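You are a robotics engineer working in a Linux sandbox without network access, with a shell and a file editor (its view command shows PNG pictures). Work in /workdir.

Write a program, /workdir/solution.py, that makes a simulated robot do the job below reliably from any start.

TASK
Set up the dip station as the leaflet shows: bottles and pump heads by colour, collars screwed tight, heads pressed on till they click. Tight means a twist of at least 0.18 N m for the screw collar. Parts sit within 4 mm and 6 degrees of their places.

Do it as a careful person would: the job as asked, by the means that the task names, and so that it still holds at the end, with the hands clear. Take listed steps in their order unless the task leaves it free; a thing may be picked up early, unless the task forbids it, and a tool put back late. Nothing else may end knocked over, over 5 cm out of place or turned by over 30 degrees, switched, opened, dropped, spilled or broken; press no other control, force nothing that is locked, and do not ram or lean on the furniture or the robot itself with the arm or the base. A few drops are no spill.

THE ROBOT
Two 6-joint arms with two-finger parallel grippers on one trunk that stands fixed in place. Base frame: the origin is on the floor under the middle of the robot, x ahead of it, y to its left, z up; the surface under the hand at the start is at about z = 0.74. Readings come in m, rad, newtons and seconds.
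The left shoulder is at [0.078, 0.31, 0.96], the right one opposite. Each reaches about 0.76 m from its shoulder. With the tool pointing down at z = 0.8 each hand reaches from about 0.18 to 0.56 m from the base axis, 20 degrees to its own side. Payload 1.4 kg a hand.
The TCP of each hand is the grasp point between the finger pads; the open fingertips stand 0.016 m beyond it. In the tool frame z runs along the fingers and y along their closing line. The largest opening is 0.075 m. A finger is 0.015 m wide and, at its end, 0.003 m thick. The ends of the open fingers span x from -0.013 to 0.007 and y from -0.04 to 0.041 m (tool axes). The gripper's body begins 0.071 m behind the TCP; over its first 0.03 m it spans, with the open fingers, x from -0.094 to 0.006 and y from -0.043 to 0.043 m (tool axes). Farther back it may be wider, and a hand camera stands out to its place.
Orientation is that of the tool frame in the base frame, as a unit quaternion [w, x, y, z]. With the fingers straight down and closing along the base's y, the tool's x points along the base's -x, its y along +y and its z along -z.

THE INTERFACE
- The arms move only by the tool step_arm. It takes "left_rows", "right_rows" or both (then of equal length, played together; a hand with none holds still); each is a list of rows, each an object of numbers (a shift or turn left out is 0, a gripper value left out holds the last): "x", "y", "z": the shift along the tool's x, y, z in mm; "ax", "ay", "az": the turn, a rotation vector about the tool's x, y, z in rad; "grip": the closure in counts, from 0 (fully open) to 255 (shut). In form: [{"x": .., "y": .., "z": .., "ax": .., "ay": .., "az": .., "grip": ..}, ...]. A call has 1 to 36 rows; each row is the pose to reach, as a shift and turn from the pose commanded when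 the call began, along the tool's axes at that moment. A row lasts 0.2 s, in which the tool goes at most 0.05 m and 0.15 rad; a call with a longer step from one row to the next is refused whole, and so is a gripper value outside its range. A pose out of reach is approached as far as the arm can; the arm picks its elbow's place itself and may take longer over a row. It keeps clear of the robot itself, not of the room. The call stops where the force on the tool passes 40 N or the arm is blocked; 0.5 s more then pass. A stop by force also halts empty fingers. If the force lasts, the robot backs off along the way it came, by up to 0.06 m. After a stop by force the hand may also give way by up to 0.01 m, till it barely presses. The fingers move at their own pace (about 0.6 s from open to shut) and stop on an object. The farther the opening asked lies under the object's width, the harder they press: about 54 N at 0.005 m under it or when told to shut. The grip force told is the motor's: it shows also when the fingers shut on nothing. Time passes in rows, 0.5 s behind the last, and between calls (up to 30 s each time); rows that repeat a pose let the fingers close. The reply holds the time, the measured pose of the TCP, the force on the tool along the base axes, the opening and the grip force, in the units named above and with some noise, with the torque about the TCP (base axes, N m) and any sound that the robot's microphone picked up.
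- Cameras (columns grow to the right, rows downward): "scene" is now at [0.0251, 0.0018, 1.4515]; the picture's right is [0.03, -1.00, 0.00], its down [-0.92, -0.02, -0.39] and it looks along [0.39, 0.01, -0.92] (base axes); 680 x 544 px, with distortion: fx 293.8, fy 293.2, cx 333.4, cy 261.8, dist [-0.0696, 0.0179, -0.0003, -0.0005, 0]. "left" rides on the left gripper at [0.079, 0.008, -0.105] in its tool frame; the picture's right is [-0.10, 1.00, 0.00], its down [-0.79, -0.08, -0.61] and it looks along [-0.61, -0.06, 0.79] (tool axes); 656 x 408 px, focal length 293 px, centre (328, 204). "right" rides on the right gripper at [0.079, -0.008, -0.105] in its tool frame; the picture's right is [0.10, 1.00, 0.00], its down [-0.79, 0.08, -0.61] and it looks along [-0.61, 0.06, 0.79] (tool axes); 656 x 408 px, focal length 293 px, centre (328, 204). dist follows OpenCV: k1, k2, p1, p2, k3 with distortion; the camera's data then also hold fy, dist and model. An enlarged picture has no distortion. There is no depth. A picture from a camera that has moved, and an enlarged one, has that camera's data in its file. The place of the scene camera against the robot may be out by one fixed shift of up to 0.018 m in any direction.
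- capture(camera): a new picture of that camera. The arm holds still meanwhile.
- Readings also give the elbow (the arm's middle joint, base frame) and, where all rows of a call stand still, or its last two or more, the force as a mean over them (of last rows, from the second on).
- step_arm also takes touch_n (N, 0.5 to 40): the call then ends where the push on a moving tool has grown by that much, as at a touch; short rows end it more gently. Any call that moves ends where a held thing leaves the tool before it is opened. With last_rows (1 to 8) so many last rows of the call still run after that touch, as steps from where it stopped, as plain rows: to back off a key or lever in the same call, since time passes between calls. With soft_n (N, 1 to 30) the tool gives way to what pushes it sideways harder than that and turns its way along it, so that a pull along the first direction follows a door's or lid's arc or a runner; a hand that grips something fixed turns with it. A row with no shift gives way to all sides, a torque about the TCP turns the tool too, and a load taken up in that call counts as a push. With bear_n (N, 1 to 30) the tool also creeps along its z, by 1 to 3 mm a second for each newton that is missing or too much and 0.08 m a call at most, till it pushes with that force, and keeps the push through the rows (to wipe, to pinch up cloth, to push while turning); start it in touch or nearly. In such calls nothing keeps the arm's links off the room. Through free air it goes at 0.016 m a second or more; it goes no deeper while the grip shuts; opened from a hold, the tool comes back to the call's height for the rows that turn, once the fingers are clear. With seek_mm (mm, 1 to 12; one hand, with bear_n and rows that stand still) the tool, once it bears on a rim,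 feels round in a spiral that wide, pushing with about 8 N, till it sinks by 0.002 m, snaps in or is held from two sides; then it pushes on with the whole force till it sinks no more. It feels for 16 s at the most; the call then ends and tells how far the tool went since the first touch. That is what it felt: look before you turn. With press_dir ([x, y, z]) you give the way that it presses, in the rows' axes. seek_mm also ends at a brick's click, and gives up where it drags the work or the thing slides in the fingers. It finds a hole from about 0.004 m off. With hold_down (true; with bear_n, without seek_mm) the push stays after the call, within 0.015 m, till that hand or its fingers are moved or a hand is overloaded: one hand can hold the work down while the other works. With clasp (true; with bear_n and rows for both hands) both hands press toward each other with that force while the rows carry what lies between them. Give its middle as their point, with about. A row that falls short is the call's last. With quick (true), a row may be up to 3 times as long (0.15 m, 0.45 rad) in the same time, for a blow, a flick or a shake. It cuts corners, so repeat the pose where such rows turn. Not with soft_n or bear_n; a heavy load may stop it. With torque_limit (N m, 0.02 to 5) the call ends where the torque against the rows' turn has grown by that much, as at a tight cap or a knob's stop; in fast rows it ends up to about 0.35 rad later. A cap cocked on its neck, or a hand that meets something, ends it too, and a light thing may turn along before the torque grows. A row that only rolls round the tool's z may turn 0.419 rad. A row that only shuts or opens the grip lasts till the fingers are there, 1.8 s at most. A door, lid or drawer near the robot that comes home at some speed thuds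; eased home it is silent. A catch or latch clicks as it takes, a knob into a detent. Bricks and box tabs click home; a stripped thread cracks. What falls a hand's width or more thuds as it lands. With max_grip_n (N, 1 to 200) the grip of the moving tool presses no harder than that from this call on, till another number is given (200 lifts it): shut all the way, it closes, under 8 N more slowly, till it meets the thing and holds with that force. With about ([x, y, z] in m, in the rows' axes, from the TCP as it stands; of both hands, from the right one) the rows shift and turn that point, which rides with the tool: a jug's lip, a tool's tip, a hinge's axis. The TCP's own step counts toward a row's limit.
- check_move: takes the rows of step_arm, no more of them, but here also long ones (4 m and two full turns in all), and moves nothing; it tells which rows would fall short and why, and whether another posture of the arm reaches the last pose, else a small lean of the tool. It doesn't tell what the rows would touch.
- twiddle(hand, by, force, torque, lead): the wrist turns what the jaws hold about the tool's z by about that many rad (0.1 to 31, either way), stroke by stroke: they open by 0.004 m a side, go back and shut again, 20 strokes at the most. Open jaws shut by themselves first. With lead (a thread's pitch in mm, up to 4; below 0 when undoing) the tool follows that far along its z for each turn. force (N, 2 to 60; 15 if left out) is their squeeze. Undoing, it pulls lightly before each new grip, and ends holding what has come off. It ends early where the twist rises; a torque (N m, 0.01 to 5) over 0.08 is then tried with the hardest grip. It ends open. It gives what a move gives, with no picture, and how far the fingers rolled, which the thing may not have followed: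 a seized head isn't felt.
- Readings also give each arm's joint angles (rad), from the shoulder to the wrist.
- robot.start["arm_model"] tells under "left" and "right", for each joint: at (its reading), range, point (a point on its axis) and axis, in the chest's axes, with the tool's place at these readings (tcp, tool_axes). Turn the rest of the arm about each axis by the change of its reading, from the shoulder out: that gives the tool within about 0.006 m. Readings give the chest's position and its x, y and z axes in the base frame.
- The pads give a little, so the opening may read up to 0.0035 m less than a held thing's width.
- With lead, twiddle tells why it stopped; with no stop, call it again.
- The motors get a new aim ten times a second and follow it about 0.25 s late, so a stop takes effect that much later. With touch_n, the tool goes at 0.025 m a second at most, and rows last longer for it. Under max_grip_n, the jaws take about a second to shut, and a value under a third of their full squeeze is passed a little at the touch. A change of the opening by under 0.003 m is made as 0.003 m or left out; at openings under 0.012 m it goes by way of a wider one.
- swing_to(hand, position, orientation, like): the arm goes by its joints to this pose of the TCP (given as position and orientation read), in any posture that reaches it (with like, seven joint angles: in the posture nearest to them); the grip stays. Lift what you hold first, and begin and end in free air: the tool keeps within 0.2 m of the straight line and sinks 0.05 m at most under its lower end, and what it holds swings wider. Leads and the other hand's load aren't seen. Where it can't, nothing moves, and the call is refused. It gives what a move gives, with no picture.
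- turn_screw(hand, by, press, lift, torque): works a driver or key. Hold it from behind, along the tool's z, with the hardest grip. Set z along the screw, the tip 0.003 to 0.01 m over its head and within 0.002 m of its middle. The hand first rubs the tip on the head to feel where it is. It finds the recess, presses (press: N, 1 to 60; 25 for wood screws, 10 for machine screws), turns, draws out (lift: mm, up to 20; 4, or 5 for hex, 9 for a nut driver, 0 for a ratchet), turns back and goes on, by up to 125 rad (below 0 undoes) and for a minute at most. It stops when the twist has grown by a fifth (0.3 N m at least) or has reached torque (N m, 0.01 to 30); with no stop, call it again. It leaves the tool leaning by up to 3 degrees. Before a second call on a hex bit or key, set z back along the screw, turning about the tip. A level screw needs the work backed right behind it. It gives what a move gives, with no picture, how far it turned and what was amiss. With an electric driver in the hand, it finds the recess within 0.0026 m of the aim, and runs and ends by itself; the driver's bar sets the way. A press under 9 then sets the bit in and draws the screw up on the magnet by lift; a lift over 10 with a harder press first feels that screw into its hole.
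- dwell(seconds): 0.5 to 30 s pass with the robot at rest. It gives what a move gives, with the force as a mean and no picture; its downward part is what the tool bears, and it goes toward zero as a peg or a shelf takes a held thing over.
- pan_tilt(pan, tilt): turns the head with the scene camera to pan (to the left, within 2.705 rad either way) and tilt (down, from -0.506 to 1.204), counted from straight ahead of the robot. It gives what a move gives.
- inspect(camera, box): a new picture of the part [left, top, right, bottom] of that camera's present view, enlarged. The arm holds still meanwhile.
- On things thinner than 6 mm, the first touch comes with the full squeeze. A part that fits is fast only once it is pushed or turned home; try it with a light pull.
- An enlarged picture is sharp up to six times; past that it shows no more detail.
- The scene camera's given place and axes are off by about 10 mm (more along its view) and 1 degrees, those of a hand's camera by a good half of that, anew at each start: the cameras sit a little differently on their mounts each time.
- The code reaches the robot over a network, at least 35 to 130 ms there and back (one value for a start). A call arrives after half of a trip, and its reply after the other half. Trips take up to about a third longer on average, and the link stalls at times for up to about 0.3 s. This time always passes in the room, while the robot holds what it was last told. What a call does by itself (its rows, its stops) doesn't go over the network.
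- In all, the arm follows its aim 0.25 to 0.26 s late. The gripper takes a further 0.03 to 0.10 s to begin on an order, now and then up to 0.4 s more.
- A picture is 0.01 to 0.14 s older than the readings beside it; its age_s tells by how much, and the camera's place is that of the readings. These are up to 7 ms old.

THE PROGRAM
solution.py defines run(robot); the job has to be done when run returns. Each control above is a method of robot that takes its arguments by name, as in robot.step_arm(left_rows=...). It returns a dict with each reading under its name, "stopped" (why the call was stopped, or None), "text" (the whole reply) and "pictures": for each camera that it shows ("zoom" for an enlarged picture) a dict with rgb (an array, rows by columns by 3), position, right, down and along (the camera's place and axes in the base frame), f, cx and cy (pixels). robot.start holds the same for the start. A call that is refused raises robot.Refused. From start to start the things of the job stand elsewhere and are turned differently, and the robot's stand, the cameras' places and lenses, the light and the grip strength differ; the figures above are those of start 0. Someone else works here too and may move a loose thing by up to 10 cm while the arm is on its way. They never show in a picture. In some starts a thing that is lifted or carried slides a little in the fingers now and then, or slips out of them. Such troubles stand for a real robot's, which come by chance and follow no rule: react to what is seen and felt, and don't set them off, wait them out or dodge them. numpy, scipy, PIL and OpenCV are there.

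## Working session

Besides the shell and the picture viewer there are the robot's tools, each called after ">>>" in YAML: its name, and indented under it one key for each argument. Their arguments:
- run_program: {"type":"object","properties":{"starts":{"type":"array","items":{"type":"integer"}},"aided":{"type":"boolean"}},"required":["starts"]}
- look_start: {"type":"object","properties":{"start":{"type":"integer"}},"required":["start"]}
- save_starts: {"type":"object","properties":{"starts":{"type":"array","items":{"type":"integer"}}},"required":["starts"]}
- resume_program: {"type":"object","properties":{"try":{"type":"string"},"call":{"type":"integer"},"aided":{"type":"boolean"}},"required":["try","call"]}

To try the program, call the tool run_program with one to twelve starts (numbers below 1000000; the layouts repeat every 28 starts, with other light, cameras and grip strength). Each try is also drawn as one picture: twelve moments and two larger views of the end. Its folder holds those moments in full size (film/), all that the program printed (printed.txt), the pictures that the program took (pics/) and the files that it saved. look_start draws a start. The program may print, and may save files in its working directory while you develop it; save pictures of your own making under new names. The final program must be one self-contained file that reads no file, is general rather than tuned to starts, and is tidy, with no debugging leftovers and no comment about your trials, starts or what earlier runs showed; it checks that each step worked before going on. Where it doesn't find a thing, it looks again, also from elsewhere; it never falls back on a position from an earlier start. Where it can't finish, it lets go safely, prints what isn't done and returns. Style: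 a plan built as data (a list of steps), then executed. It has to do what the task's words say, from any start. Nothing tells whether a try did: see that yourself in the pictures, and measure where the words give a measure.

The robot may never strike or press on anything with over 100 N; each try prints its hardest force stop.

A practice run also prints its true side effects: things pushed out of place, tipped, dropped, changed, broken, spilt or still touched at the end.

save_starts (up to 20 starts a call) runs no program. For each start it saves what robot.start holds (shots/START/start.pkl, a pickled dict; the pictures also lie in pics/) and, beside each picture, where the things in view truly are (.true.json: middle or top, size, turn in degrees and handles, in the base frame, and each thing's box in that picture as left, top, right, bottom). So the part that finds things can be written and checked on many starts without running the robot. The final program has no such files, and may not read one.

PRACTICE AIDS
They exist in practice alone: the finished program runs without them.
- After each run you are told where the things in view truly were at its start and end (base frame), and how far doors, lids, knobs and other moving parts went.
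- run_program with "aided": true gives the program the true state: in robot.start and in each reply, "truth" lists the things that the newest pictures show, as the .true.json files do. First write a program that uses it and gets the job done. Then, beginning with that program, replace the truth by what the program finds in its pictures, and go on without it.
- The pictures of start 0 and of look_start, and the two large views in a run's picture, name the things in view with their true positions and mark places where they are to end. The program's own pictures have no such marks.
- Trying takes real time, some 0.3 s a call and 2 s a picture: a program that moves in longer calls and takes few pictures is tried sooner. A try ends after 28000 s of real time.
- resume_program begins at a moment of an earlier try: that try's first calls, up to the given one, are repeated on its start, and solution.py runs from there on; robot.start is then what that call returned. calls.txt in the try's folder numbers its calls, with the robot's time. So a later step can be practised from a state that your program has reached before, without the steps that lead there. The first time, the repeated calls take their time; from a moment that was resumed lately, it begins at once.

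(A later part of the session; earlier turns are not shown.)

```bash
cd /workdir && cat src/d_vision.py
```

```text
# ---------------------------------------------------------------- pictures

class Picture:
    """A camera picture that rides on a frame whose axes are right, down and along."""

    def __init__(self, data, frame, gripper, tint):
        self.frame, self.gripper, self.tint = frame, gripper, tint
        self.f, self.centre = data['f'], np.array([data['cx'], data['cy']]) - 0.5
        self.raw = np.asarray(data['rgb'])
        self.size = np.array(self.raw.shape[1::-1])
        self.rgb = cv2.GaussianBlur(self.raw.astype(np.float32), (0, 0), 0.8)
        self.slopes = [cv2.Scharr(self.rgb, cv2.CV_32F, *d, scale=1 / 32) for d in ((1, 0), (0, 1))]

    def project(self, points):
        local = apply(inverse(self.frame.world), points)
        return local[..., :2] * self.f / np.maximum(local[..., 2:], 1e-3) + self.centre, local[..., 2]

    def rays(self, pixels):
        local = np.hstack([(pixels - self.centre) / self.f, np.ones((len(pixels), 1))])
        return unit(local) @ self.frame.world[:3, :3].T

    def inside(self, pixels, margin=2):
        return np.all((pixels >= margin) & (pixels <= self.size - 1 - margin), -1)

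    def shows(self, points, margin=-30):
        pixels, depth = self.project(points)
        return np.any(self.inside(pixels, margin) & (depth > 0))

    def covered(self, frames):
        """A mask of the pixels that these frames' solids cover."""
        mask = np.zeros(self.raw.shape[:2], np.uint8)
        for frame in frames:
            for solid in frame.solids:
                pixels, depth = self.project(apply(frame.world, solid.points))
                if np.sum(depth > 0.005) > 2:
                    cv2.fillConvexPoly(mask, cv2.convexHull(pixels[depth > 0.005].round().astype(np.int32)), 1)
        return mask


def sample(image, pixels):
    pixels = np.asarray(pixels, np.float32)
    flat = pixels.reshape(-1, 2)
    rows = -(-len(flat) // 1024)
    padded = np.resize(flat, (rows, 1024, 2))
    values = cv2.remap(image, padded, None, cv2.INTER_LINEAR, borderMode=cv2.BORDER_REPLICATE)
    return values.reshape(rows * 1024, -1)[:len(flat)].reshape(*pixels.shape[:-1], -1)


def shade(rgb):
    """Redness, blueness and brightness, all as logarithms."""
    r, g, b = np.moveaxis(np.log(rgb + 10.), -1, 0)
    return np.stack([r - g, b - g, (r + g + b) / 3], -1)


def likeness(shades, paint):
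    """How well each shade suits its paint, from 0 to 1."""
    off = np.maximum(np.maximum(SHADE_LOW[paint] - shades, shades - SHADE_HIGH[paint]), 0) / SHADE_SLACK[paint]
    return np.exp(-0.5 * np.sum(off ** 2, -1))


def outline(picture, frames, wanted, spacing=4.):
    """Points on the wanted frames' visible edges, with their picture normals and the paint on both sides."""
    eye = picture.frame.position
    frames = frames + picture.gripper
    found = [(np.zeros((0, 3)), np.zeros((0, 2)), np.zeros(0, int), np.zeros(0, int))]
    for i, frame in enumerate(frames):
        pieces = [j for j, solid in enumerate(frame.solids) if not solid.mute]
        if frame not in wanted or not pieces:
            continue
        world = frame.world
        edges = np.vstack([frame.solids[j].edges for j in pieces])
        piece = np.concatenate([np.full(len(frame.solids[j].edges), j) for j in pieces])
        sight = apply(inverse(world), eye) - edges[:, :3]
        left, right = np.sum(edges[:, 6:9] * sight, 1) > 0, np.sum(edges[:, 9:] * sight, 1) > 0
        sharp = np.sum(edges[:, 6:9] * edges[:, 9:], 1) < np.cos(40 * DEG)
        keep = (left != right) | (sharp & left & right)
        a, b, piece = apply(world, edges[keep, :3]), apply(world, edges[keep, 3:6]), piece[keep]
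        (pa, da), (pb, db) = picture.project(a), picture.project(b)
        length = np.where((da > 0.015) & (db > 0.015), np.minimum(norm(pb - pa), 900), 0)
        total = np.cumsum(length)
        marks = np.arange(spacing / 2, total[-1] if len(total) else 0, spacing)
        k = np.searchsorted(total, marks)
        share = np.clip((marks - total[k]) / np.maximum(length[k], 1e-9) + 1, 0, 1)
        tangent = unit(pb - pa)[k]
        found.append((a[k] + (b - a)[k] * share[:, None], tangent[:, ::-1] * [1, -1], np.full(len(k), i), piece[k]))
    points, normals, owner, piece = (np.concatenate(part) for part in zip(*found))
    pixels, _ = picture.project(points)
    keep = picture.inside(pixels, 3)
    points, normals, owner, piece, pixels = points[keep], normals[keep], owner[keep], piece[keep], pixels[keep]
    if not len(points):
        return None
    rays = picture.rays(np.vstack([pixels + side * normals for side in (-0.7, 0.7, -3, 3)]))
    distance, normal, paint, hit_owner, hit_piece = (
        v.reshape(4, len(points), *v.shape[1:]) for v in cast(frames, eye, rays))
    own = (hit_owner[:2] == owner) & (hit_piece[:2] == piece)
    reach = norm(points - eye)
    step = 1.5 * MM + 5 * reach / picture.f
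    unhidden = np.all(own | (distance[:2] > reach - step), 0)
    differs = (paint[0] != paint[1]) | (np.sum(normal[0] * normal[1], 1) < 0.8) | \
        (np.abs(np.minimum(distance[0], 9) - np.minimum(distance[1], 9)) > 3 * step)
    finger = PAINTS.index('finger')
    own_paint = np.where(own[0], paint[0], paint[1])
    clear = np.where(own_paint == finger, paint[0] != paint[1], ~np.any((paint == finger) & (distance < reach - 8 * MM), 0))
    keep = own.any(0) & unhidden & differs & clear
    sides = np.where(paint[:2] == paint[2:], paint[:2], 0).T
    if not keep.any():
        return None
    solid = (100 * owner + piece)[keep]
    return dict(points=points[keep], pixels=pixels[keep], normals=normals[keep], sides=sides[keep], piece=piece[keep],
                owner=np.array(frames)[owner[keep]], plain=(paint[0] == paint[1])[keep], trust=np.bincount(solid)[solid] ** -.5)


def edge_candidates(picture, edge, reach, count=4):
    """For each outline point, the likeliest real edges along its normal: offsets in pixels and weights."""
    offsets = np.arange(-reach - 3, reach + 4.)
    normals = edge['normals'][:, None]
    tangents = normals[..., ::-1] * [1, -1]
    line = edge['pixels'][:, None] + offsets[:, None] * normals
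    lines = np.stack([line + k * tangents for k in (-1.3, 0, 1.3)])
    gx, gy, rgb = (sample(image, lines).mean(0) for image in (*picture.slopes, picture.rgb))
    across = norm(gx * normals[..., :1] + gy * normals[..., 1:])
    along = norm(gx * tangents[..., :1] + gy * tangents[..., 1:])
    before, here, after = across[:, 2:-4], across[:, 3:-3], across[:, 4:-2]
    shades = shade(rgb) - picture.tint
    suits = likeness(shades[:, 1:-5], edge['sides'][:, :1]) * likeness(shades[:, 5:-1], edge['sides'][:, 1:])
    suits = np.maximum(suits, likeness(shades[:, :-6], edge['sides'][:, :1]) * likeness(shades[:, 6:], edge['sides'][:, 1:]))
    floor = (1.2 + 0.02 * rgb[:, 3:-3].mean(-1)) * np.where(edge['plain'], 1, 1.8)[:, None]
    weight = here ** 2 / (here ** 2 + floor ** 2) * (here ** 2 / (here ** 2 + along[:, 3:-3] ** 2 + 1e-6)) ** 6
    weight *= (0.03 + 0.97 * suits) * ((here >= before) & (here > after)) * picture.inside(line[:, 3:-3])
    fine = offsets[3:-3] + 0.5 * (before - after) / np.minimum(before - 2 * here + after, -1e-6)
    best = np.argsort(-weight, 1)[:, :count]
    weight = np.take_along_axis(weight, best, 1)
    return np.where(weight > 0, np.take_along_axis(fine, best, 1), 0), weight


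def edge_jacobian(picture, edge, free):
    """How far each outline point moves along its normal when the free frames are nudged."""
    axes = picture.frame.world[:3, :3]
    local = apply(inverse(picture.frame.world), edge['points'])
    flat = edge['normals'] * picture.f / local[:, 2:]
    pull = np.c_[flat, -np.sum(flat * local[:, :2], 1) / local[:, 2]] @ axes.T
    jacobian = np.zeros((len(pull), 6 * len(free)))
    for k, frame in enumerate(free):
        carried = np.zeros(len(pull))
        for owner in set(edge['owner']):
            carried[edge['owner'] == owner] = frame in owner.chain()
        carried -= frame in picture.frame.chain()
        jacobian[:, 6 * k:6 * k + 6] = carried[:, None] * np.c_[pull, np.cross(edge['points'] - frame.position, pull)]
    return jacobian


def spread(shift, angle):
    """Square root of a pose's covariance, from mm and degrees (one number or one for each axis)."""
    return np.diag(np.r_[np.ones(3) * shift * MM, np.ones(3) * angle * DEG])


class Fit:
    """Moves the free frames, within the root of their covariance, till the wanted edges lie on those in the pictures."""

    STRAY = 0.15

    def __init__(self, pictures, frames, wanted, free, root):
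        self.pictures, self.frames, self.wanted, self.free, self.root = pictures, frames, wanted, free, root
        self.first = [frame.local for frame in free]
        self.turns = [np.eye(3) if f.parent is None else f.parent.world[:3, :3] for f in free]
        self.state = np.zeros(len(root))
        self.random = np.random.default_rng(0)
        if not self.measure(3):
            return
        reach = int(min(3 * np.percentile(norm(self.jacobian), 80), 50))
        for width in [w for w in (reach, reach // 2, reach // 4) if w > 4] + [4, 3]:
            if not self.measure(width):
                break
            step = self.explore(width) if width > 4 else np.zeros_like(self.state)
            self.move(self.settle(step, (2., 1.4, 1., 1., .9, .9)) if width > 3 else self.finish())

    def measure(self, width):
        parts = []
        for picture in self.pictures:
            edge = outline(picture, self.frames, self.wanted)
            if edge:
                parts.append((edge_jacobian(picture, edge, self.free) @ self.root,
                              *edge_candidates(picture, edge, width), edge['owner'], edge['trust']))
        self.owner, self.agreement, self.covariance = [], np.zeros(0), np.eye(len(self.state))
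        if parts:
            self.jacobian, self.offsets, self.weights, self.owner, self.trust = (np.concatenate(part) for part in zip(*parts))
        return bool(parts)

    def explore(self, width):
        """The best of many random steps, drawn ever more narrowly."""
        pick = self.random.permutation(len(self.offsets))[:500]
        jacobian, grid = self.jacobian[pick], np.arange(-width - 6, width + 6.5, 0.5)
        size = len(self.state)
        normal = jacobian.T @ jacobian / len(pick)
        best = np.zeros((1, size))
        for blur, scatter, count in ((max(width / 6, 1.5), width * .7, 2500), (max(width / 10, 1.3), width / 4, 1500),
                                     (1.2, width / 9, 1000)):
            table = np.log(self.STRAY + np.max(self.weights[pick, :, None] * np.exp(
                -0.5 * ((grid - self.offsets[pick, :, None]) / blur) ** 2), 1))
            root = np.linalg.cholesky(np.linalg.inv(np.eye(size) * (width / scatter) ** 2 / 3 + normal / scatter ** 2))
            steps = np.vstack([best, best[self.random.integers(len(best), size=count)] +
                               self.random.normal(size=(count, size)) @ root.T])
            cells = np.clip(((steps @ jacobian.T - grid[0]) * 2 + .5).astype(int), 0, len(grid) - 1)
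            score = table[np.arange(len(pick)), cells].sum(1) * 0.4 - 0.5 * np.sum((steps + self.state) ** 2, 1)
            best = steps[np.argsort(-score)[:12]]
        settled = [self.settle(step, (2., 1.4, 1., 1.)) for step in [*best[:6], np.zeros(size)]]
        return max(settled, key=self.merit)

    def merit(self, step):
        misses = self.offsets - (self.jacobian @ step)[:, None]
        match = np.max(self.weights * np.exp(-0.5 * misses ** 2), 1)
        return 0.4 * np.log(self.STRAY + match).sum() - 0.5 * np.sum((step + self.state) ** 2)

    def solve(self, step, blur, trust=1.):
        """The step that best meets the edges near those of the given step, and its information matrix."""
        near = self.weights * np.exp(-0.5 * ((self.offsets - (self.jacobian @ step)[:, None]) / blur) ** 2)
        share = near * np.reshape(trust, (-1, 1)) / (near.sum(1, keepdims=True) + self.STRAY) / blur ** 2
        normal = (self.jacobian.T * share.sum(1)) @ self.jacobian + np.eye(len(step))
        return np.linalg.solve(normal, self.jacobian.T @ np.sum(share * self.offsets, 1) - self.state), normal

    def settle(self, step, blurs):
        for blur in blurs:
            step, _ = self.solve(step, blur)
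        return step

    def finish(self):
        """The last step, in which the points of one solid count for less: gloss and shadow shift whole edges."""
        step = self.settle(np.zeros_like(self.state), (.9,) * 3)
        self.agreement = np.max((self.weights > 0.15) * (np.abs(self.offsets - (self.jacobian @ step)[:, None]) < 1.4), 1)
        step, normal = self.solve(step, .9, self.trust)
        self.covariance = np.linalg.inv(normal)
        return step

    def move(self, step):
        self.state = self.state + step
        changes = (self.root @ self.state).reshape(-1, 6)
        for frame, first, axes, change in zip(self.free, self.first, self.turns, changes):
            frame.local = nudged(first, np.r_[axes.T @ change[:3], axes.T @ change[3:]])

    def undo(self):
        for frame, first in zip(self.free, self.first):
            frame.local = first

    def support(self, frame=None):
        """The share of the outline (of one frame, or of all) that was found, and how many points that is."""
        found = self.agreement[[frame in (None, owner) for owner in self.owner]]
        return found.sum() / max(len(found), 1), int(found.sum())

    def weakest(self):
        """The share of the outline that was found, counted for the level shift of the last frame that it backs least."""
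        if not len(self.owner):
            return 0.
        pull = np.linalg.solve(self.root.T, self.jacobian.T)[-6:-4] * MM
        found, whole = (pull * self.agreement) @ pull.T, pull @ pull.T
        return np.linalg.eigvals(np.linalg.solve(whole + 1e-3 * np.eye(2), found)).real.min()


def paint_match(picture, frames, thing):
    """How well the colours suit a thing where it should show, how well the table beside it, and how much of it shows."""
    pixels, depth = picture.project(apply(thing.world, thing.skin))
    low, high = pixels[depth > 0.005].min(0, initial=1e4), pixels[depth > 0.005].max(0, initial=-1e4)
    grid = np.random.default_rng(0).random((900, 2)) * (high - low + 16) + low - 8
    eye, rays = picture.frame.position, picture.rays(grid)
    whole = np.sum(cast([thing], eye, rays)[3] == 0)
    _, _, paint, owner, _ = cast([thing] + [f for f in frames + picture.gripper if f is not thing], eye, rays)
    shades = shade(sample(picture.rgb, grid)) - picture.tint
    suits, table = likeness(shades, paint), likeness(shades, PAINTS.index('table'))
    shows, beside = (owner == 0) & picture.inside(grid), (paint == PAINTS.index('table')) & picture.inside(grid)
    if not shows.any():
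        return 0., 0., 0.
    return min(suits[shows].mean(), 2 * (1 - table[shows].mean())), table[beside].sum() / (beside.sum() + 5), shows.sum() / whole


def paint_marks(picture, solids, place):
    """Points on a thing at this place with the paint that shows there, and points just beside it with paint -1."""
    model, eye = Frame('', solids, place), picture.frame.position
    corners = apply(place, np.vstack([solid.points for solid in solids]))
    sight = unit(corners.mean(0) - eye)
    right = unit(np.cross(sight, UP + 0.01))
    across = np.array([right, np.cross(sight, right)])
    flat = (corners - corners.mean(0)) @ across.T
    step = np.sqrt(np.prod(np.ptp(flat, axis=0)) / 160)
    grid = np.stack(np.meshgrid(*(np.arange(low - 2.5 * step, high + 2.5 * step, step)
                                  for low, high in zip(flat.min(0), flat.max(0)))), -1)
    rays = unit(corners.mean(0) + grid.reshape(-1, 2) @ across - eye)
    distance, _, paint, owner, _ = cast([model], eye, rays)
    gap, nearest = distance_transform_edt((owner < 0).reshape(grid.shape[:2]), return_indices=True)
    distance = distance[np.ravel_multi_index(nearest, grid.shape[:2]).ravel()]
    keep = np.where(owner < 0, np.abs(gap.ravel() - 2) < 0.5, paint != PAINTS.index('hole'))
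    return (eye + rays * distance[:, None] - place[:3, 3])[keep], np.where(owner < 0, -1, paint)[keep]


def scan(picture, solids, rests, known, centre, span, count=3):
    """The likeliest poses, by colour, of a thing that lies in one of these rests within a span round a centre."""
    cell, level, border = 4 * MM, 8 * MM, 64
    shades = shade(picture.rgb) - picture.tint
    open_view = 1 - picture.covered(known + picture.gripper)
    table = likeness(shades, PAINTS.index('table'))
    contrast = {paint: likeness(shades, paint) - table for paint in {s.paint for s in solids if s.paint in TELLING}}
    contrast[-1] = -np.max(list(contrast.values()), 0)
    contrast = {paint: (image * open_view).astype(np.float32) for paint, image in contrast.items()}
    sx, sy = (np.asarray(span) / cell).astype(int)
    cells = np.stack(np.meshgrid(np.arange(-sx - border, sx + border + 1), np.arange(-sy - border, sy + border + 1),
                                 [0], indexing='ij'), -1)[:, :, 0] * cell + centre
    layers, scores = {}, []
    for rest in rests:
        marks, paints = paint_marks(picture, solids, shifted(rest, centre))
        score = np.zeros((2 * sx + 1, 2 * sy + 1), np.float32)
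        for mark, paint in zip(marks + rest[:3, 3], paints):
            if paint in contrast:
                key = paint, round(mark[2] / level)
                if key not in layers:
                    pixels, depth = picture.project(cells + UP * key[1] * level)
                    layers[key] = sample(contrast[paint], pixels)[..., 0] * picture.inside(pixels) * (depth > 0)
                i, j = np.clip(np.round(mark[:2] / cell).astype(int) + border, 0, 2 * border)
                weight = 0.3 / np.sum(paints < 0) if paint < 0 else 0.7 / np.sum(paints >= 0)
                score += weight * layers[key][i:i + 2 * sx + 1, j:j + 2 * sy + 1]
        scores.append(score)
    scores, found = np.array(scores), []
    for _ in range(count):
        k, i, j = np.unravel_index(scores.argmax(), scores.shape)
        if scores[k, i, j] < 0.25:
            break
        found.append(shifted(rests[k], cells[i + border, j + border]))
        scores[k, max(i - 5, 0):i + 6, max(j - 5, 0):j + 6] = 0
    return found


def surface(solids, count=200):
    """Points spread over the outside of some solids, with their normals and paints."""
    model = Frame('', [solid for solid in solids if solid.paint in TELLING])
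    corners, random, hits = np.vstack([solid.points for solid in solids]), np.random.default_rng(0), []
    centre, radius = corners.mean(0), norm(corners - corners.mean(0)).max()
    for eye in centre + unit(random.normal(size=(100, 3))):
        rays = unit(centre + random.uniform(-radius, radius, (500, 3)) - eye)
        distance, normal, paint, owner, _ = cast([model], eye, rays)
        hits.append(np.c_[eye + rays * np.minimum(distance, 9)[:, None], normal, paint][owner == 0])
    hits = np.vstack(hits)
    apart, chosen = np.full(len(hits), np.inf), []
    for _ in range(count):
        chosen.append(apart.argmax())
        apart = np.minimum(apart, norm(hits[:, :3] - hits[chosen[-1], :3]))
    return hits[chosen, :3], hits[chosen, 3:6], hits[chosen, 6].astype(int)


class Trace:
    """A picture that is kept while its camera moves on, and the paint in it that the known frames don't explain."""

    def __init__(self, picture, frames):
        self.picture = picture = copy(picture)
        picture.frame, *picture.gripper = (Frame('', f.solids, f.world) for f in (picture.frame, *picture.gripper))
        shades = shade(picture.rgb[::2, ::2]) - picture.tint
        pixels = np.stack(np.meshgrid(*(np.arange(0., size, 2) for size in picture.size)), -1).reshape(-1, 2)
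        distance, _, expected = (v.reshape(*shades.shape[:2], -1).squeeze()
                                 for v in cast(frames + picture.gripper, picture.frame.position, picture.rays(pixels))[:3])
        likes = np.array([likeness(shades, paint) for paint in range(len(PAINTS))], np.float32)
        likes[PAINTS.index('any')] = 0.8
        near = [cv2.dilate((expected == paint).astype(np.uint8), np.ones((3, 3))) for paint in range(len(PAINTS))]
        self.distance, self.gains = distance, likes - np.maximum(np.max(likes * near, 0), 0.3)

    def evidence(self, points, paints, normals=None):
        """For each point, from -1 to 1, how much speaks for this paint there; nothing does where it would be hidden."""
        pixels, depth = self.picture.project(points)
        columns, rows = np.moveaxis(np.clip(pixels / 2 + 0.5, 0, np.array(self.distance.shape[::-1]) - 1).astype(int), -1, 0)
        sight = self.picture.frame.position - points
        reach = norm(sight)
        shows = self.picture.inside(pixels) & (depth > 0) & (reach < self.distance[rows, columns] + 2 * MM)
        facing = 1 if normals is None else 4 * np.maximum(np.sum(normals * sight, -1), 0) / reach
        return self.gains[paints, rows, columns] * shows * facing


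def guess_poses(traces, solids, rests, obstacles, spot):
    """Poses of a thing that touches a spot, turned as in one of its rests or in any way, from the likeliest by colour on."""
    (points, normals, paints), random = surface(solids), np.random.default_rng(0)
    middle = points.mean(0)
    points, axes = points - middle, np.concatenate([np.array(rests)[:, :3, :3], Rotation.random(600, random).as_matrix()])
    placed = lambda used: points[:used] @ axes.swapaxes(-1, -2) + centres[..., None, :]
    axes = np.repeat(axes[:, None], 30, 1)
    centres = spot - 0.8 * (axes @ random.choice(points, axes.shape[:2])[..., None])[..., 0]
    for kept, used, scatter in zip((240, 160, 120, 100, 90, 80, 70, 60), (50, 80, 120, *[200] * 5), np.geomspace(1, .15, 8)):
        turned = normals[:used] @ axes.swapaxes(-1, -2)
        scores = np.mean([trace.evidence(placed(used), paints[:used], turned).mean(-1) for trace in traces], 0)
        if used > 80:
            gap = gaps(obstacles, placed(40).reshape(-1, 3), 0.02).reshape(*scores.shape, -1).min(-1)
            scores -= 20 * np.maximum(-gap - MM, 0) + 10 * np.maximum(gap - 5 * MM, 0)
        order = np.argsort(-scores.max(1))[:kept]
        axes, centres = (v[order, scores[order].argmax(1), None] for v in (axes, centres))
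        steps = random.normal(size=(kept, 30, 6)) * scatter * np.repeat([7 * MM, 0.07], 3) * (np.arange(30) > 0)[:, None]
        axes, centres = turn(steps[..., 3:].reshape(-1, 3)).reshape(kept, 30, 3, 3) @ axes, centres + steps[..., :3]
    return [place @ pose(-middle) for place in map(pose, centres[:, 0], axes[:, 0])]
```

```bash
cd /workdir && cat src/a_math.py src/b_solid.py src/c_models.py
```

```text
from collections import namedtuple
from copy import copy
from itertools import permutations

import cv2
import numpy as np
from scipy.linalg import block_diag
from scipy.ndimage import distance_transform_edt, gaussian_filter
from scipy.spatial import ConvexHull
from scipy.spatial.transform import Rotation

MM = 1e-3
DEG = np.pi / 180
UP = np.array([0., 0., 1.])


# ---------------------------------------------------------------- poses

def turn(vector):
    return Rotation.from_rotvec(np.asarray(vector, float)).as_matrix()


def turn_vector(matrix):
    return Rotation.from_matrix(matrix).as_rotvec()


def pose(position=(0, 0, 0), axes=None):
    out = np.eye(4)
    out[:3, 3] = position
    if axes is not None:
        out[:3, :3] = axes
    return out


def upright(position, yaw=0.):
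    return pose(position, turn(UP * yaw))


def inverse(p):
    return pose(-p[:3, :3].T @ p[:3, 3], p[:3, :3].T)


def apply(p, points):
    return np.asarray(points) @ p[:3, :3].T + p[:3, 3]


def nudged(p, change):
    """A pose shifted by change[:3] and turned about its own origin by change[3:] (outer axes)."""
    return pose(p[:3, 3] + change[:3], turn(change[3:]) @ p[:3, :3])


def shifted(p, shift):
    return pose(p[:3, 3] + shift, p[:3, :3])


def difference(a, b):
    """The change that nudges b into a."""
    return np.r_[a[:3, 3] - b[:3, 3], turn_vector(a[:3, :3] @ b[:3, :3].T)]


def tool_axes(heading, lean):
    """Fingers pointing down, leaning out by `lean` toward `heading`, closing along a level line."""
    return turn(UP * heading) @ turn([0, -lean, 0]) @ np.diag([-1., 1., -1.])


def yaw_of(p):
    return np.arctan2(p[1, 0] - p[0, 1], p[0, 0] + p[1, 1])


def tilt_of(p):
    return np.arccos(np.clip(p[2, 2], -1, 1))


def wrap(angle, period=2 * np.pi):
    return (angle + period / 2) % period - period / 2


def norm(v):
    return np.linalg.norm(v, axis=-1)


def unit(v):
    return v / np.maximum(norm(v), 1e-12)[..., None]


# ---------------------------------------------------------------- shapes

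PAINTS = ('any', 'hole', 'table', 'finger', 'black', 'red', 'yellow', 'green', 'white', 'wood', 'steel')
TELLING = range(PAINTS.index('black'), len(PAINTS))


class Solid:
    """A convex piece of one paint, from its corner points in mm. Its edges are looked for unless mute."""

    def __init__(self, points, paint, mute=False):
        points = np.asarray(points, float) * MM
        hull = ConvexHull(points)
        self.points = points[hull.vertices]
        self.paint, self.mute = PAINTS.index(paint), mute
        _, first = np.unique(np.round(hull.equations * [1e4, 1e4, 1e4, 1e5]), axis=0, return_index=True)
        self.planes = hull.equations[first]
        self.low, self.high = points.min(0), points.max(0)
        self.centre = (self.low + self.high) / 2
        self.radius = norm(points - self.centre).max()
        face = np.repeat(np.arange(len(hull.simplices)), 3)
        other = hull.neighbors.ravel()
        ends = np.stack([np.roll(hull.simplices, -k, 1).ravel() for k in (1, 2)], 1)
        left, right = hull.equations[face, :3], hull.equations[other, :3]
        keep = (face < other) & (np.sum(left * right, 1) < 1 - 1e-7)
        self.edges = np.hstack([points[ends[:, 0]], points[ends[:, 1]], left, right])[keep]


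def box(x, y, z, paint, **options):
    return Solid([(a, b, c) for a in x for b in y for c in z], paint, **options)


def lathe(profile, paint, sides=24, at=(0, 0), **options):
    """A round piece from (radius, height) pairs."""
    angles = np.arange(sides) * 2 * np.pi / sides
    grow = 2 / (1 + np.cos(np.pi / sides))
    return Solid([(at[0] + grow * r * np.cos(a), at[1] + grow * r * np.sin(a), z)
                  for r, z in profile for a in angles], paint, **options)


def rounded_box(x, y, z, radius, paint, bevels=(0, 0)):
    """A box with round upright edges, whose lower and upper edges are rounded by the bevels."""
    steps = np.radians([0, 30, 60, 90])
    rings = [(radius - bevel * (1 - np.cos(a)), level + inward * bevel * (1 - np.sin(a)))
             for level, inward, bevel in zip(z, (1, -1), bevels) for a in steps]
    points = [(cx + sx * r * np.cos(a), cy + sy * r * np.sin(a), height) for r, height in rings for a in steps
              for sx, cx in ((-1, x[0] + radius), (1, x[1] - radius)) for sy, cy in ((-1, y[0] + radius), (1, y[1] - radius))]
    return Solid(np.unique(np.round(points, 6), axis=0), paint)


def walls(x, y, z, thickness, paint, **options):
    """Four walls whose outer faces span x and y."""
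    return [box((x[0], x[0] + thickness), y, z, paint, **options), box((x[1] - thickness, x[1]), y, z, paint, **options),
            box(x, (y[0], y[0] + thickness), z, paint, **options), box(x, (y[1] - thickness, y[1]), z, paint, **options)]


class Frame:
    """A place, given in its parent's axes, and the solids that ride on it."""

    def __init__(self, name, solids=(), local=None, parent=None):
        self.name, self.solids, self.parent = name, list(solids), parent
        self.local = np.eye(4) if local is None else local

    @property
    def world(self):
        return self.local if self.parent is None else self.parent.world @ self.local

    @property
    def position(self):
        return self.world[:3, 3]

    def chain(self):
        return [self] + (self.parent.chain() if self.parent else [])

    def hand_to(self, parent):
        world = self.world
        self.parent = parent
        self.local = world if parent is None else inverse(parent.world) @ world


def cast(frames, eye, rays):
    """What each unit ray from the eye meets first: distance, normal, paint, frame and solid numbers."""
    count = len(rays)
    distance, normal = np.full(count, np.inf), np.zeros((count, 3))
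    paint, owner, piece = np.zeros(count, int), np.full(count, -1), np.full(count, -1)
    for i, frame in enumerate(frames):
        world = frame.world
        origin, local = apply(inverse(world), eye), rays @ world[:3, :3]
        for j, solid in enumerate(frame.solids):
            to_centre = solid.centre - origin
            gap = to_centre @ to_centre - solid.radius ** 2
            near = np.flatnonzero(local @ to_centre > np.sqrt(gap)) if gap > 0 else np.arange(count)
            if not len(near):
                continue
            height = solid.planes[:, :3] @ origin + solid.planes[:, 3]
            slope = local[near] @ solid.planes[:, :3].T
            slope[np.abs(slope) < 1e-12] = 1e-12
            along = -height / slope
            entries = np.where(slope < 0, along, -np.inf)
            face = entries.argmax(1)
            enter = entries[np.arange(len(near)), face]
            hit = (enter > 0) & (enter <= np.where(slope > 0, along, np.inf).min(1)) & (enter < distance[near] - 1e-7)
            near = near[hit]
            distance[near], normal[near] = enter[hit], solid.planes[face[hit], :3] @ world[:3, :3].T
            paint[near], owner[near], piece[near] = solid.paint, i, j
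    return distance, normal, paint, owner, piece


def gaps(frames, points, cap=0.06):
    """How far each point is from the nearest solid at least, up to a cap."""
    out = np.full(len(points), cap)
    for frame in frames:
        local = apply(inverse(frame.world), points)
        low, high = np.min([s.low for s in frame.solids], 0), np.max([s.high for s in frame.solids], 0)
        close = np.flatnonzero(np.all((local > low - cap) & (local < high + cap), 1))
        local = local[close]
        for solid in frame.solids:
            near = np.all((local > solid.low - cap) & (local < solid.high + cap), 1)
            gap = (local[near] @ solid.planes[:, :3].T + solid.planes[:, 3]).max(1)
            out[close[near]] = np.minimum(out[close[near]], gap)
    return out


def skin(solids, spacing):
    """Points along the solids' edges, about this far apart."""
    edges = np.vstack([solid.edges for solid in solids])
    points = np.vstack([np.linspace(e[:3], e[3:6], int(norm(e[3:6] - e[:3]) / spacing) + 2) for e in edges])
    return points[np.unique(np.round(points / spacing), axis=0, return_index=True)[1]]


# ---------------------------------------------------------------- the things of the job (mm, origin at the foot)

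COLOURS = ('red', 'yellow', 'green')
POCKET_Y = (85, 0, -85)
RACK_Y = (60, 0, -60)
PLATE_TOP, POCKET_TOP, RECESS_X, RECESS_TOP = 6, 46.3, -67.7, 14
NECK_TOP, FLANGE, BARREL_TOP, STEM_TOP, RACK_TOP = 122, 110, 132, 152, 120
THREAD_START, THREAD_END, SOCKET = 116, 110, 10
LEAD = 3 * MM / (2 * np.pi)
TWIST, FIRM_TWIST = 0.58, 0.36


def station_solids(labels):
    solids = [box((-104.8, 35.3), (-134.9, 134.9), (0, PLATE_TOP), 'black'),
              box((-47.3, -22.6), (-157, 157), (0, 3), 'black'),
              *walls((RECESS_X - 29.5, RECESS_X + 29.5), (-114.4, 114.4), (PLATE_TOP, RECESS_TOP), 4, 'black')]
    for y, colour in zip(POCKET_Y, labels):
        solids += walls((-30.5, 30.5), (y - 30.5, y + 30.5), (PLATE_TOP, POCKET_TOP), 6, 'black')
        solids.append(box((-30.7, -29.5), (y - 26.2, y + 26.2), (26, 44.4), colour))
    return solids


def bottle_solids(colour):
    return [rounded_box((-24, 24), (-24, 24), (0, 102), 5.4, colour, bevels=(1, 5)),
            lathe([(13.3, 102), (13.3, NECK_TOP)], colour), lathe([(9.2, 121), (9.2, 122.05)], 'hole'),
            box((-24.2, 24.2), (-18.1, 18.1), (49.6, 90.4), 'white'), box((-18.1, 18.1), (-24.2, 24.2), (49.6, 90.4), 'white')]


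def head_solids(colour):
    """The spout points along -x."""
    cap = [(14, 20.5), (14.7, 20.8), (15, 21.5), (15, 23), (14.7, 23.7), (14, 24)]
    return [lathe([(12.9, 0), (12.9, 21)], colour), lathe(cap, colour), lathe([(4.8, -.05), (4.8, 1)], 'hole', 16),
            rounded_box((-47.8, 0), (-3.5, 3.5), (14, 20.8), 1.3, colour, bevels=(1.2, 1.2)),
            rounded_box((-47.8, -41), (-3.4, 3.4), (8.7, 14.3), 1.3, colour, bevels=(1.2, 1.2))]


RACK = [box((-35, 35), (-100, 100), (0, 3.9), 'wood'), box((-21.7, 21.7), (-99.8, 99.8), (111.8, 119.6), 'wood'),
        *(box((-21.7, 21.7), (side * 90.2, side * 99.8), (3.9, 119.6), 'wood') for side in (-1, 1))]
PUMP = [lathe([(3, 0), (3, 69.3)], 'white', 12), lathe([(3, 69.3), (7.9, 79.5), (7.9, FLANGE)], 'white'),
        lathe([(13, FLANGE), (13, 111.8)], 'white'), lathe([(6.9, 111.8), (6.9, BARREL_TOP - 1), (6, BARREL_TOP)], 'white'),
        lathe([(4.45, BARREL_TOP), (4.45, STEM_TOP - 1), (3.6, STEM_TOP)], 'white', 16)]
COLLAR = [lathe([(18.9, 0), (18.9, 18)], 'white'), lathe([(7.5, 17), (7.5, 18.05)], 'hole'), lathe([(14.5, -.05), (14.5, 1)], 'hole')]
PAN = [rounded_box((-25, 25), (-110, 110), (0, 24), 6, 'steel', bevels=(5, 0))]
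OPEN_PAN = [box((-24, 24), (-109, 109), (0, 4), 'steel', mute=True), *walls((-25, 25), (-110, 110), (4, 24), 2, 'steel', mute=True)]
PALM = [box((-94, 2), (-43, 43), (-101, -70), 'finger', mute=True)]

# A pinch closes on a middle across a width, from some headings or else along the thing's axis; the tips reach past the middle.
Pinch = namedtuple('Pinch', 'middle width headings reaches', defaults=(np.arange(0, 360, 15), (7, 3)))
SQUARE = (0, 90, 180, 270)
PINCHES = {'pan': [Pinch((0, y, 21), 50, (90, 270)) for y in (-40, 0, 40)],
           'bottle': [*(Pinch((0, 0, z), 48, SQUARE, (15, 0)) for z in (25, 55, 85)), Pinch((0, 0, 112), 26.6)],
           'pump': [Pinch((0, 0, 125.5), 13.8), Pinch((0, 0, 92), 15.8), Pinch((0, 0, 144), 8.9)],
           'collar': [*(Pinch((0, 0, z), 37.6) for z in (5.5, 12.5)), Pinch((0, 0, 9), 18, None, (5, -6))],
           'head': [*(Pinch((0, 0, z), 28) for z in (5, 9, 15)), Pinch((0, 0, 12), 24, None, (5, -3)),
                    Pinch((-16.4, 0, 18), 62.8, (90, 270), (3,)), Pinch((-27, 0, 17.4), 7, (0, 180))]}

# period: the turn after which a thing looks the same. To be fitted, it is pinched across a width, at one height from its top
# side and at another from below, from some headings, with its axis through a point of the tool. Fallen, a side is down.
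Kind = namedtuple('Kind', 'period width height low headings point sides')
TIP, ALL_ROUND = np.array([-3, 0, 9]) * MM, np.arange(0, 360, 15)
KINDS = {'station': Kind(360, 0, 0, 0, (), TIP, ()), 'rack': Kind(180, 0, 0, 0, (), TIP, ()),
         'pan': Kind(180, 50 * MM, 21 * MM, 21 * MM, (90, 270), TIP, ()),
         'bottle': Kind(90, 48 * MM, 78 * MM, 60 * MM, SQUARE, np.array([-4, 0, 1]) * MM, [(1, 0, 0)]),
         'pump': Kind(15, 13.8 * MM, 125.5 * MM, 125.5 * MM, ALL_ROUND, TIP, [(1, 0, -.09)]),
         'collar': Kind(15, 37.6 * MM, 12.5 * MM, 5.5 * MM, ALL_ROUND, TIP, [(1, 0, 0), (0, 0, 1)]),
         'head': Kind(360, 28 * MM, 15 * MM, 9 * MM, ALL_ROUND, TIP, [(-.22, .97, -.095), (-.22, -.97, -.095), (0, 0, 1)])}


def finger_solids(side, with_bar):
    """One finger in tool axes, its pad at y = 0; side is the sign of y in which it opens."""
    knee = [(6.5, .5, -12.7), (6.5, 6.9, -12.7), (-29.2, .5, -12.7), (-29.2, 4.5, -12.7)]
    tip = [(5.9, .5, 14), (5.9, 2.8, 14), (-5.9, .5, 16), (-5.9, 1.8, 16), (3, .5, 16), (3, 1.8, 16),
           (-11.9, .5, 9.8), (-11.9, 2.5, 9.8)]
    root = [(6.5, 3.5, -51.2), (6.5, 22.8, -51.2), (-58.8, 2.3, -51.2), (-58.8, 12.5, -51.2),
            (6.5, 3.5, -60), (6.5, 23, -60), (-65.6, 2.3, -60), (-65.6, 14.5, -60)]
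    return [*(Solid(np.array(points) * [1, side, 1], 'finger') for points in (tip + knee, knee + root)),
            box((-70, 7.5), (-36 * side * with_bar, 24 * side), (-76 if with_bar else -63, -58), 'finger', mute=True)]


# Each paint's range of redness, blueness and brightness against the grey fingers, and how sharply that range ends.
SHADES = {'table': ((-.24, .1, 3.9), (-.12, .24, 5.5), (.04, .04, .2)),
          'black': ((-.09, -.05, 2.3), (.03, .1, 4.5), (.04, .04, .2)),
          'finger': ((-.07, -.05, 2.5), (.04, .08, 4.6), (.04, .04, .2)),
          'red': ((.6, -.45, 3), (2, .3, 5.2), (.2, .2, .2)),
          'yellow': ((.12, -2.8, 3), (.5, -.65, 5.3), (.08, .2, .2)),
          'green': ((-1.4, -1, 3), (-.4, -.2, 5.1), (.12, .1, .2)),
          'white': ((-.06, -.13, 4.3), (.07, .05, 5.8), (.04, .04, .2)),
          'steel': ((-.2, -.2, 3.5), (.08, .2, 5.8), (.04, .04, .2)),
          'wood': ((.13, -.55, 3.6), (.35, -.22, 5.2), (.06, .08, .2))}
SHADE_LOW, SHADE_HIGH, SHADE_SLACK = (
    np.array([SHADES.get(paint, ((-9,) * 3, (9,) * 3, (1,) * 3))[k] for paint in PAINTS], float) for k in range(3))
FINGER_BRIGHTNESS = 4.25
```

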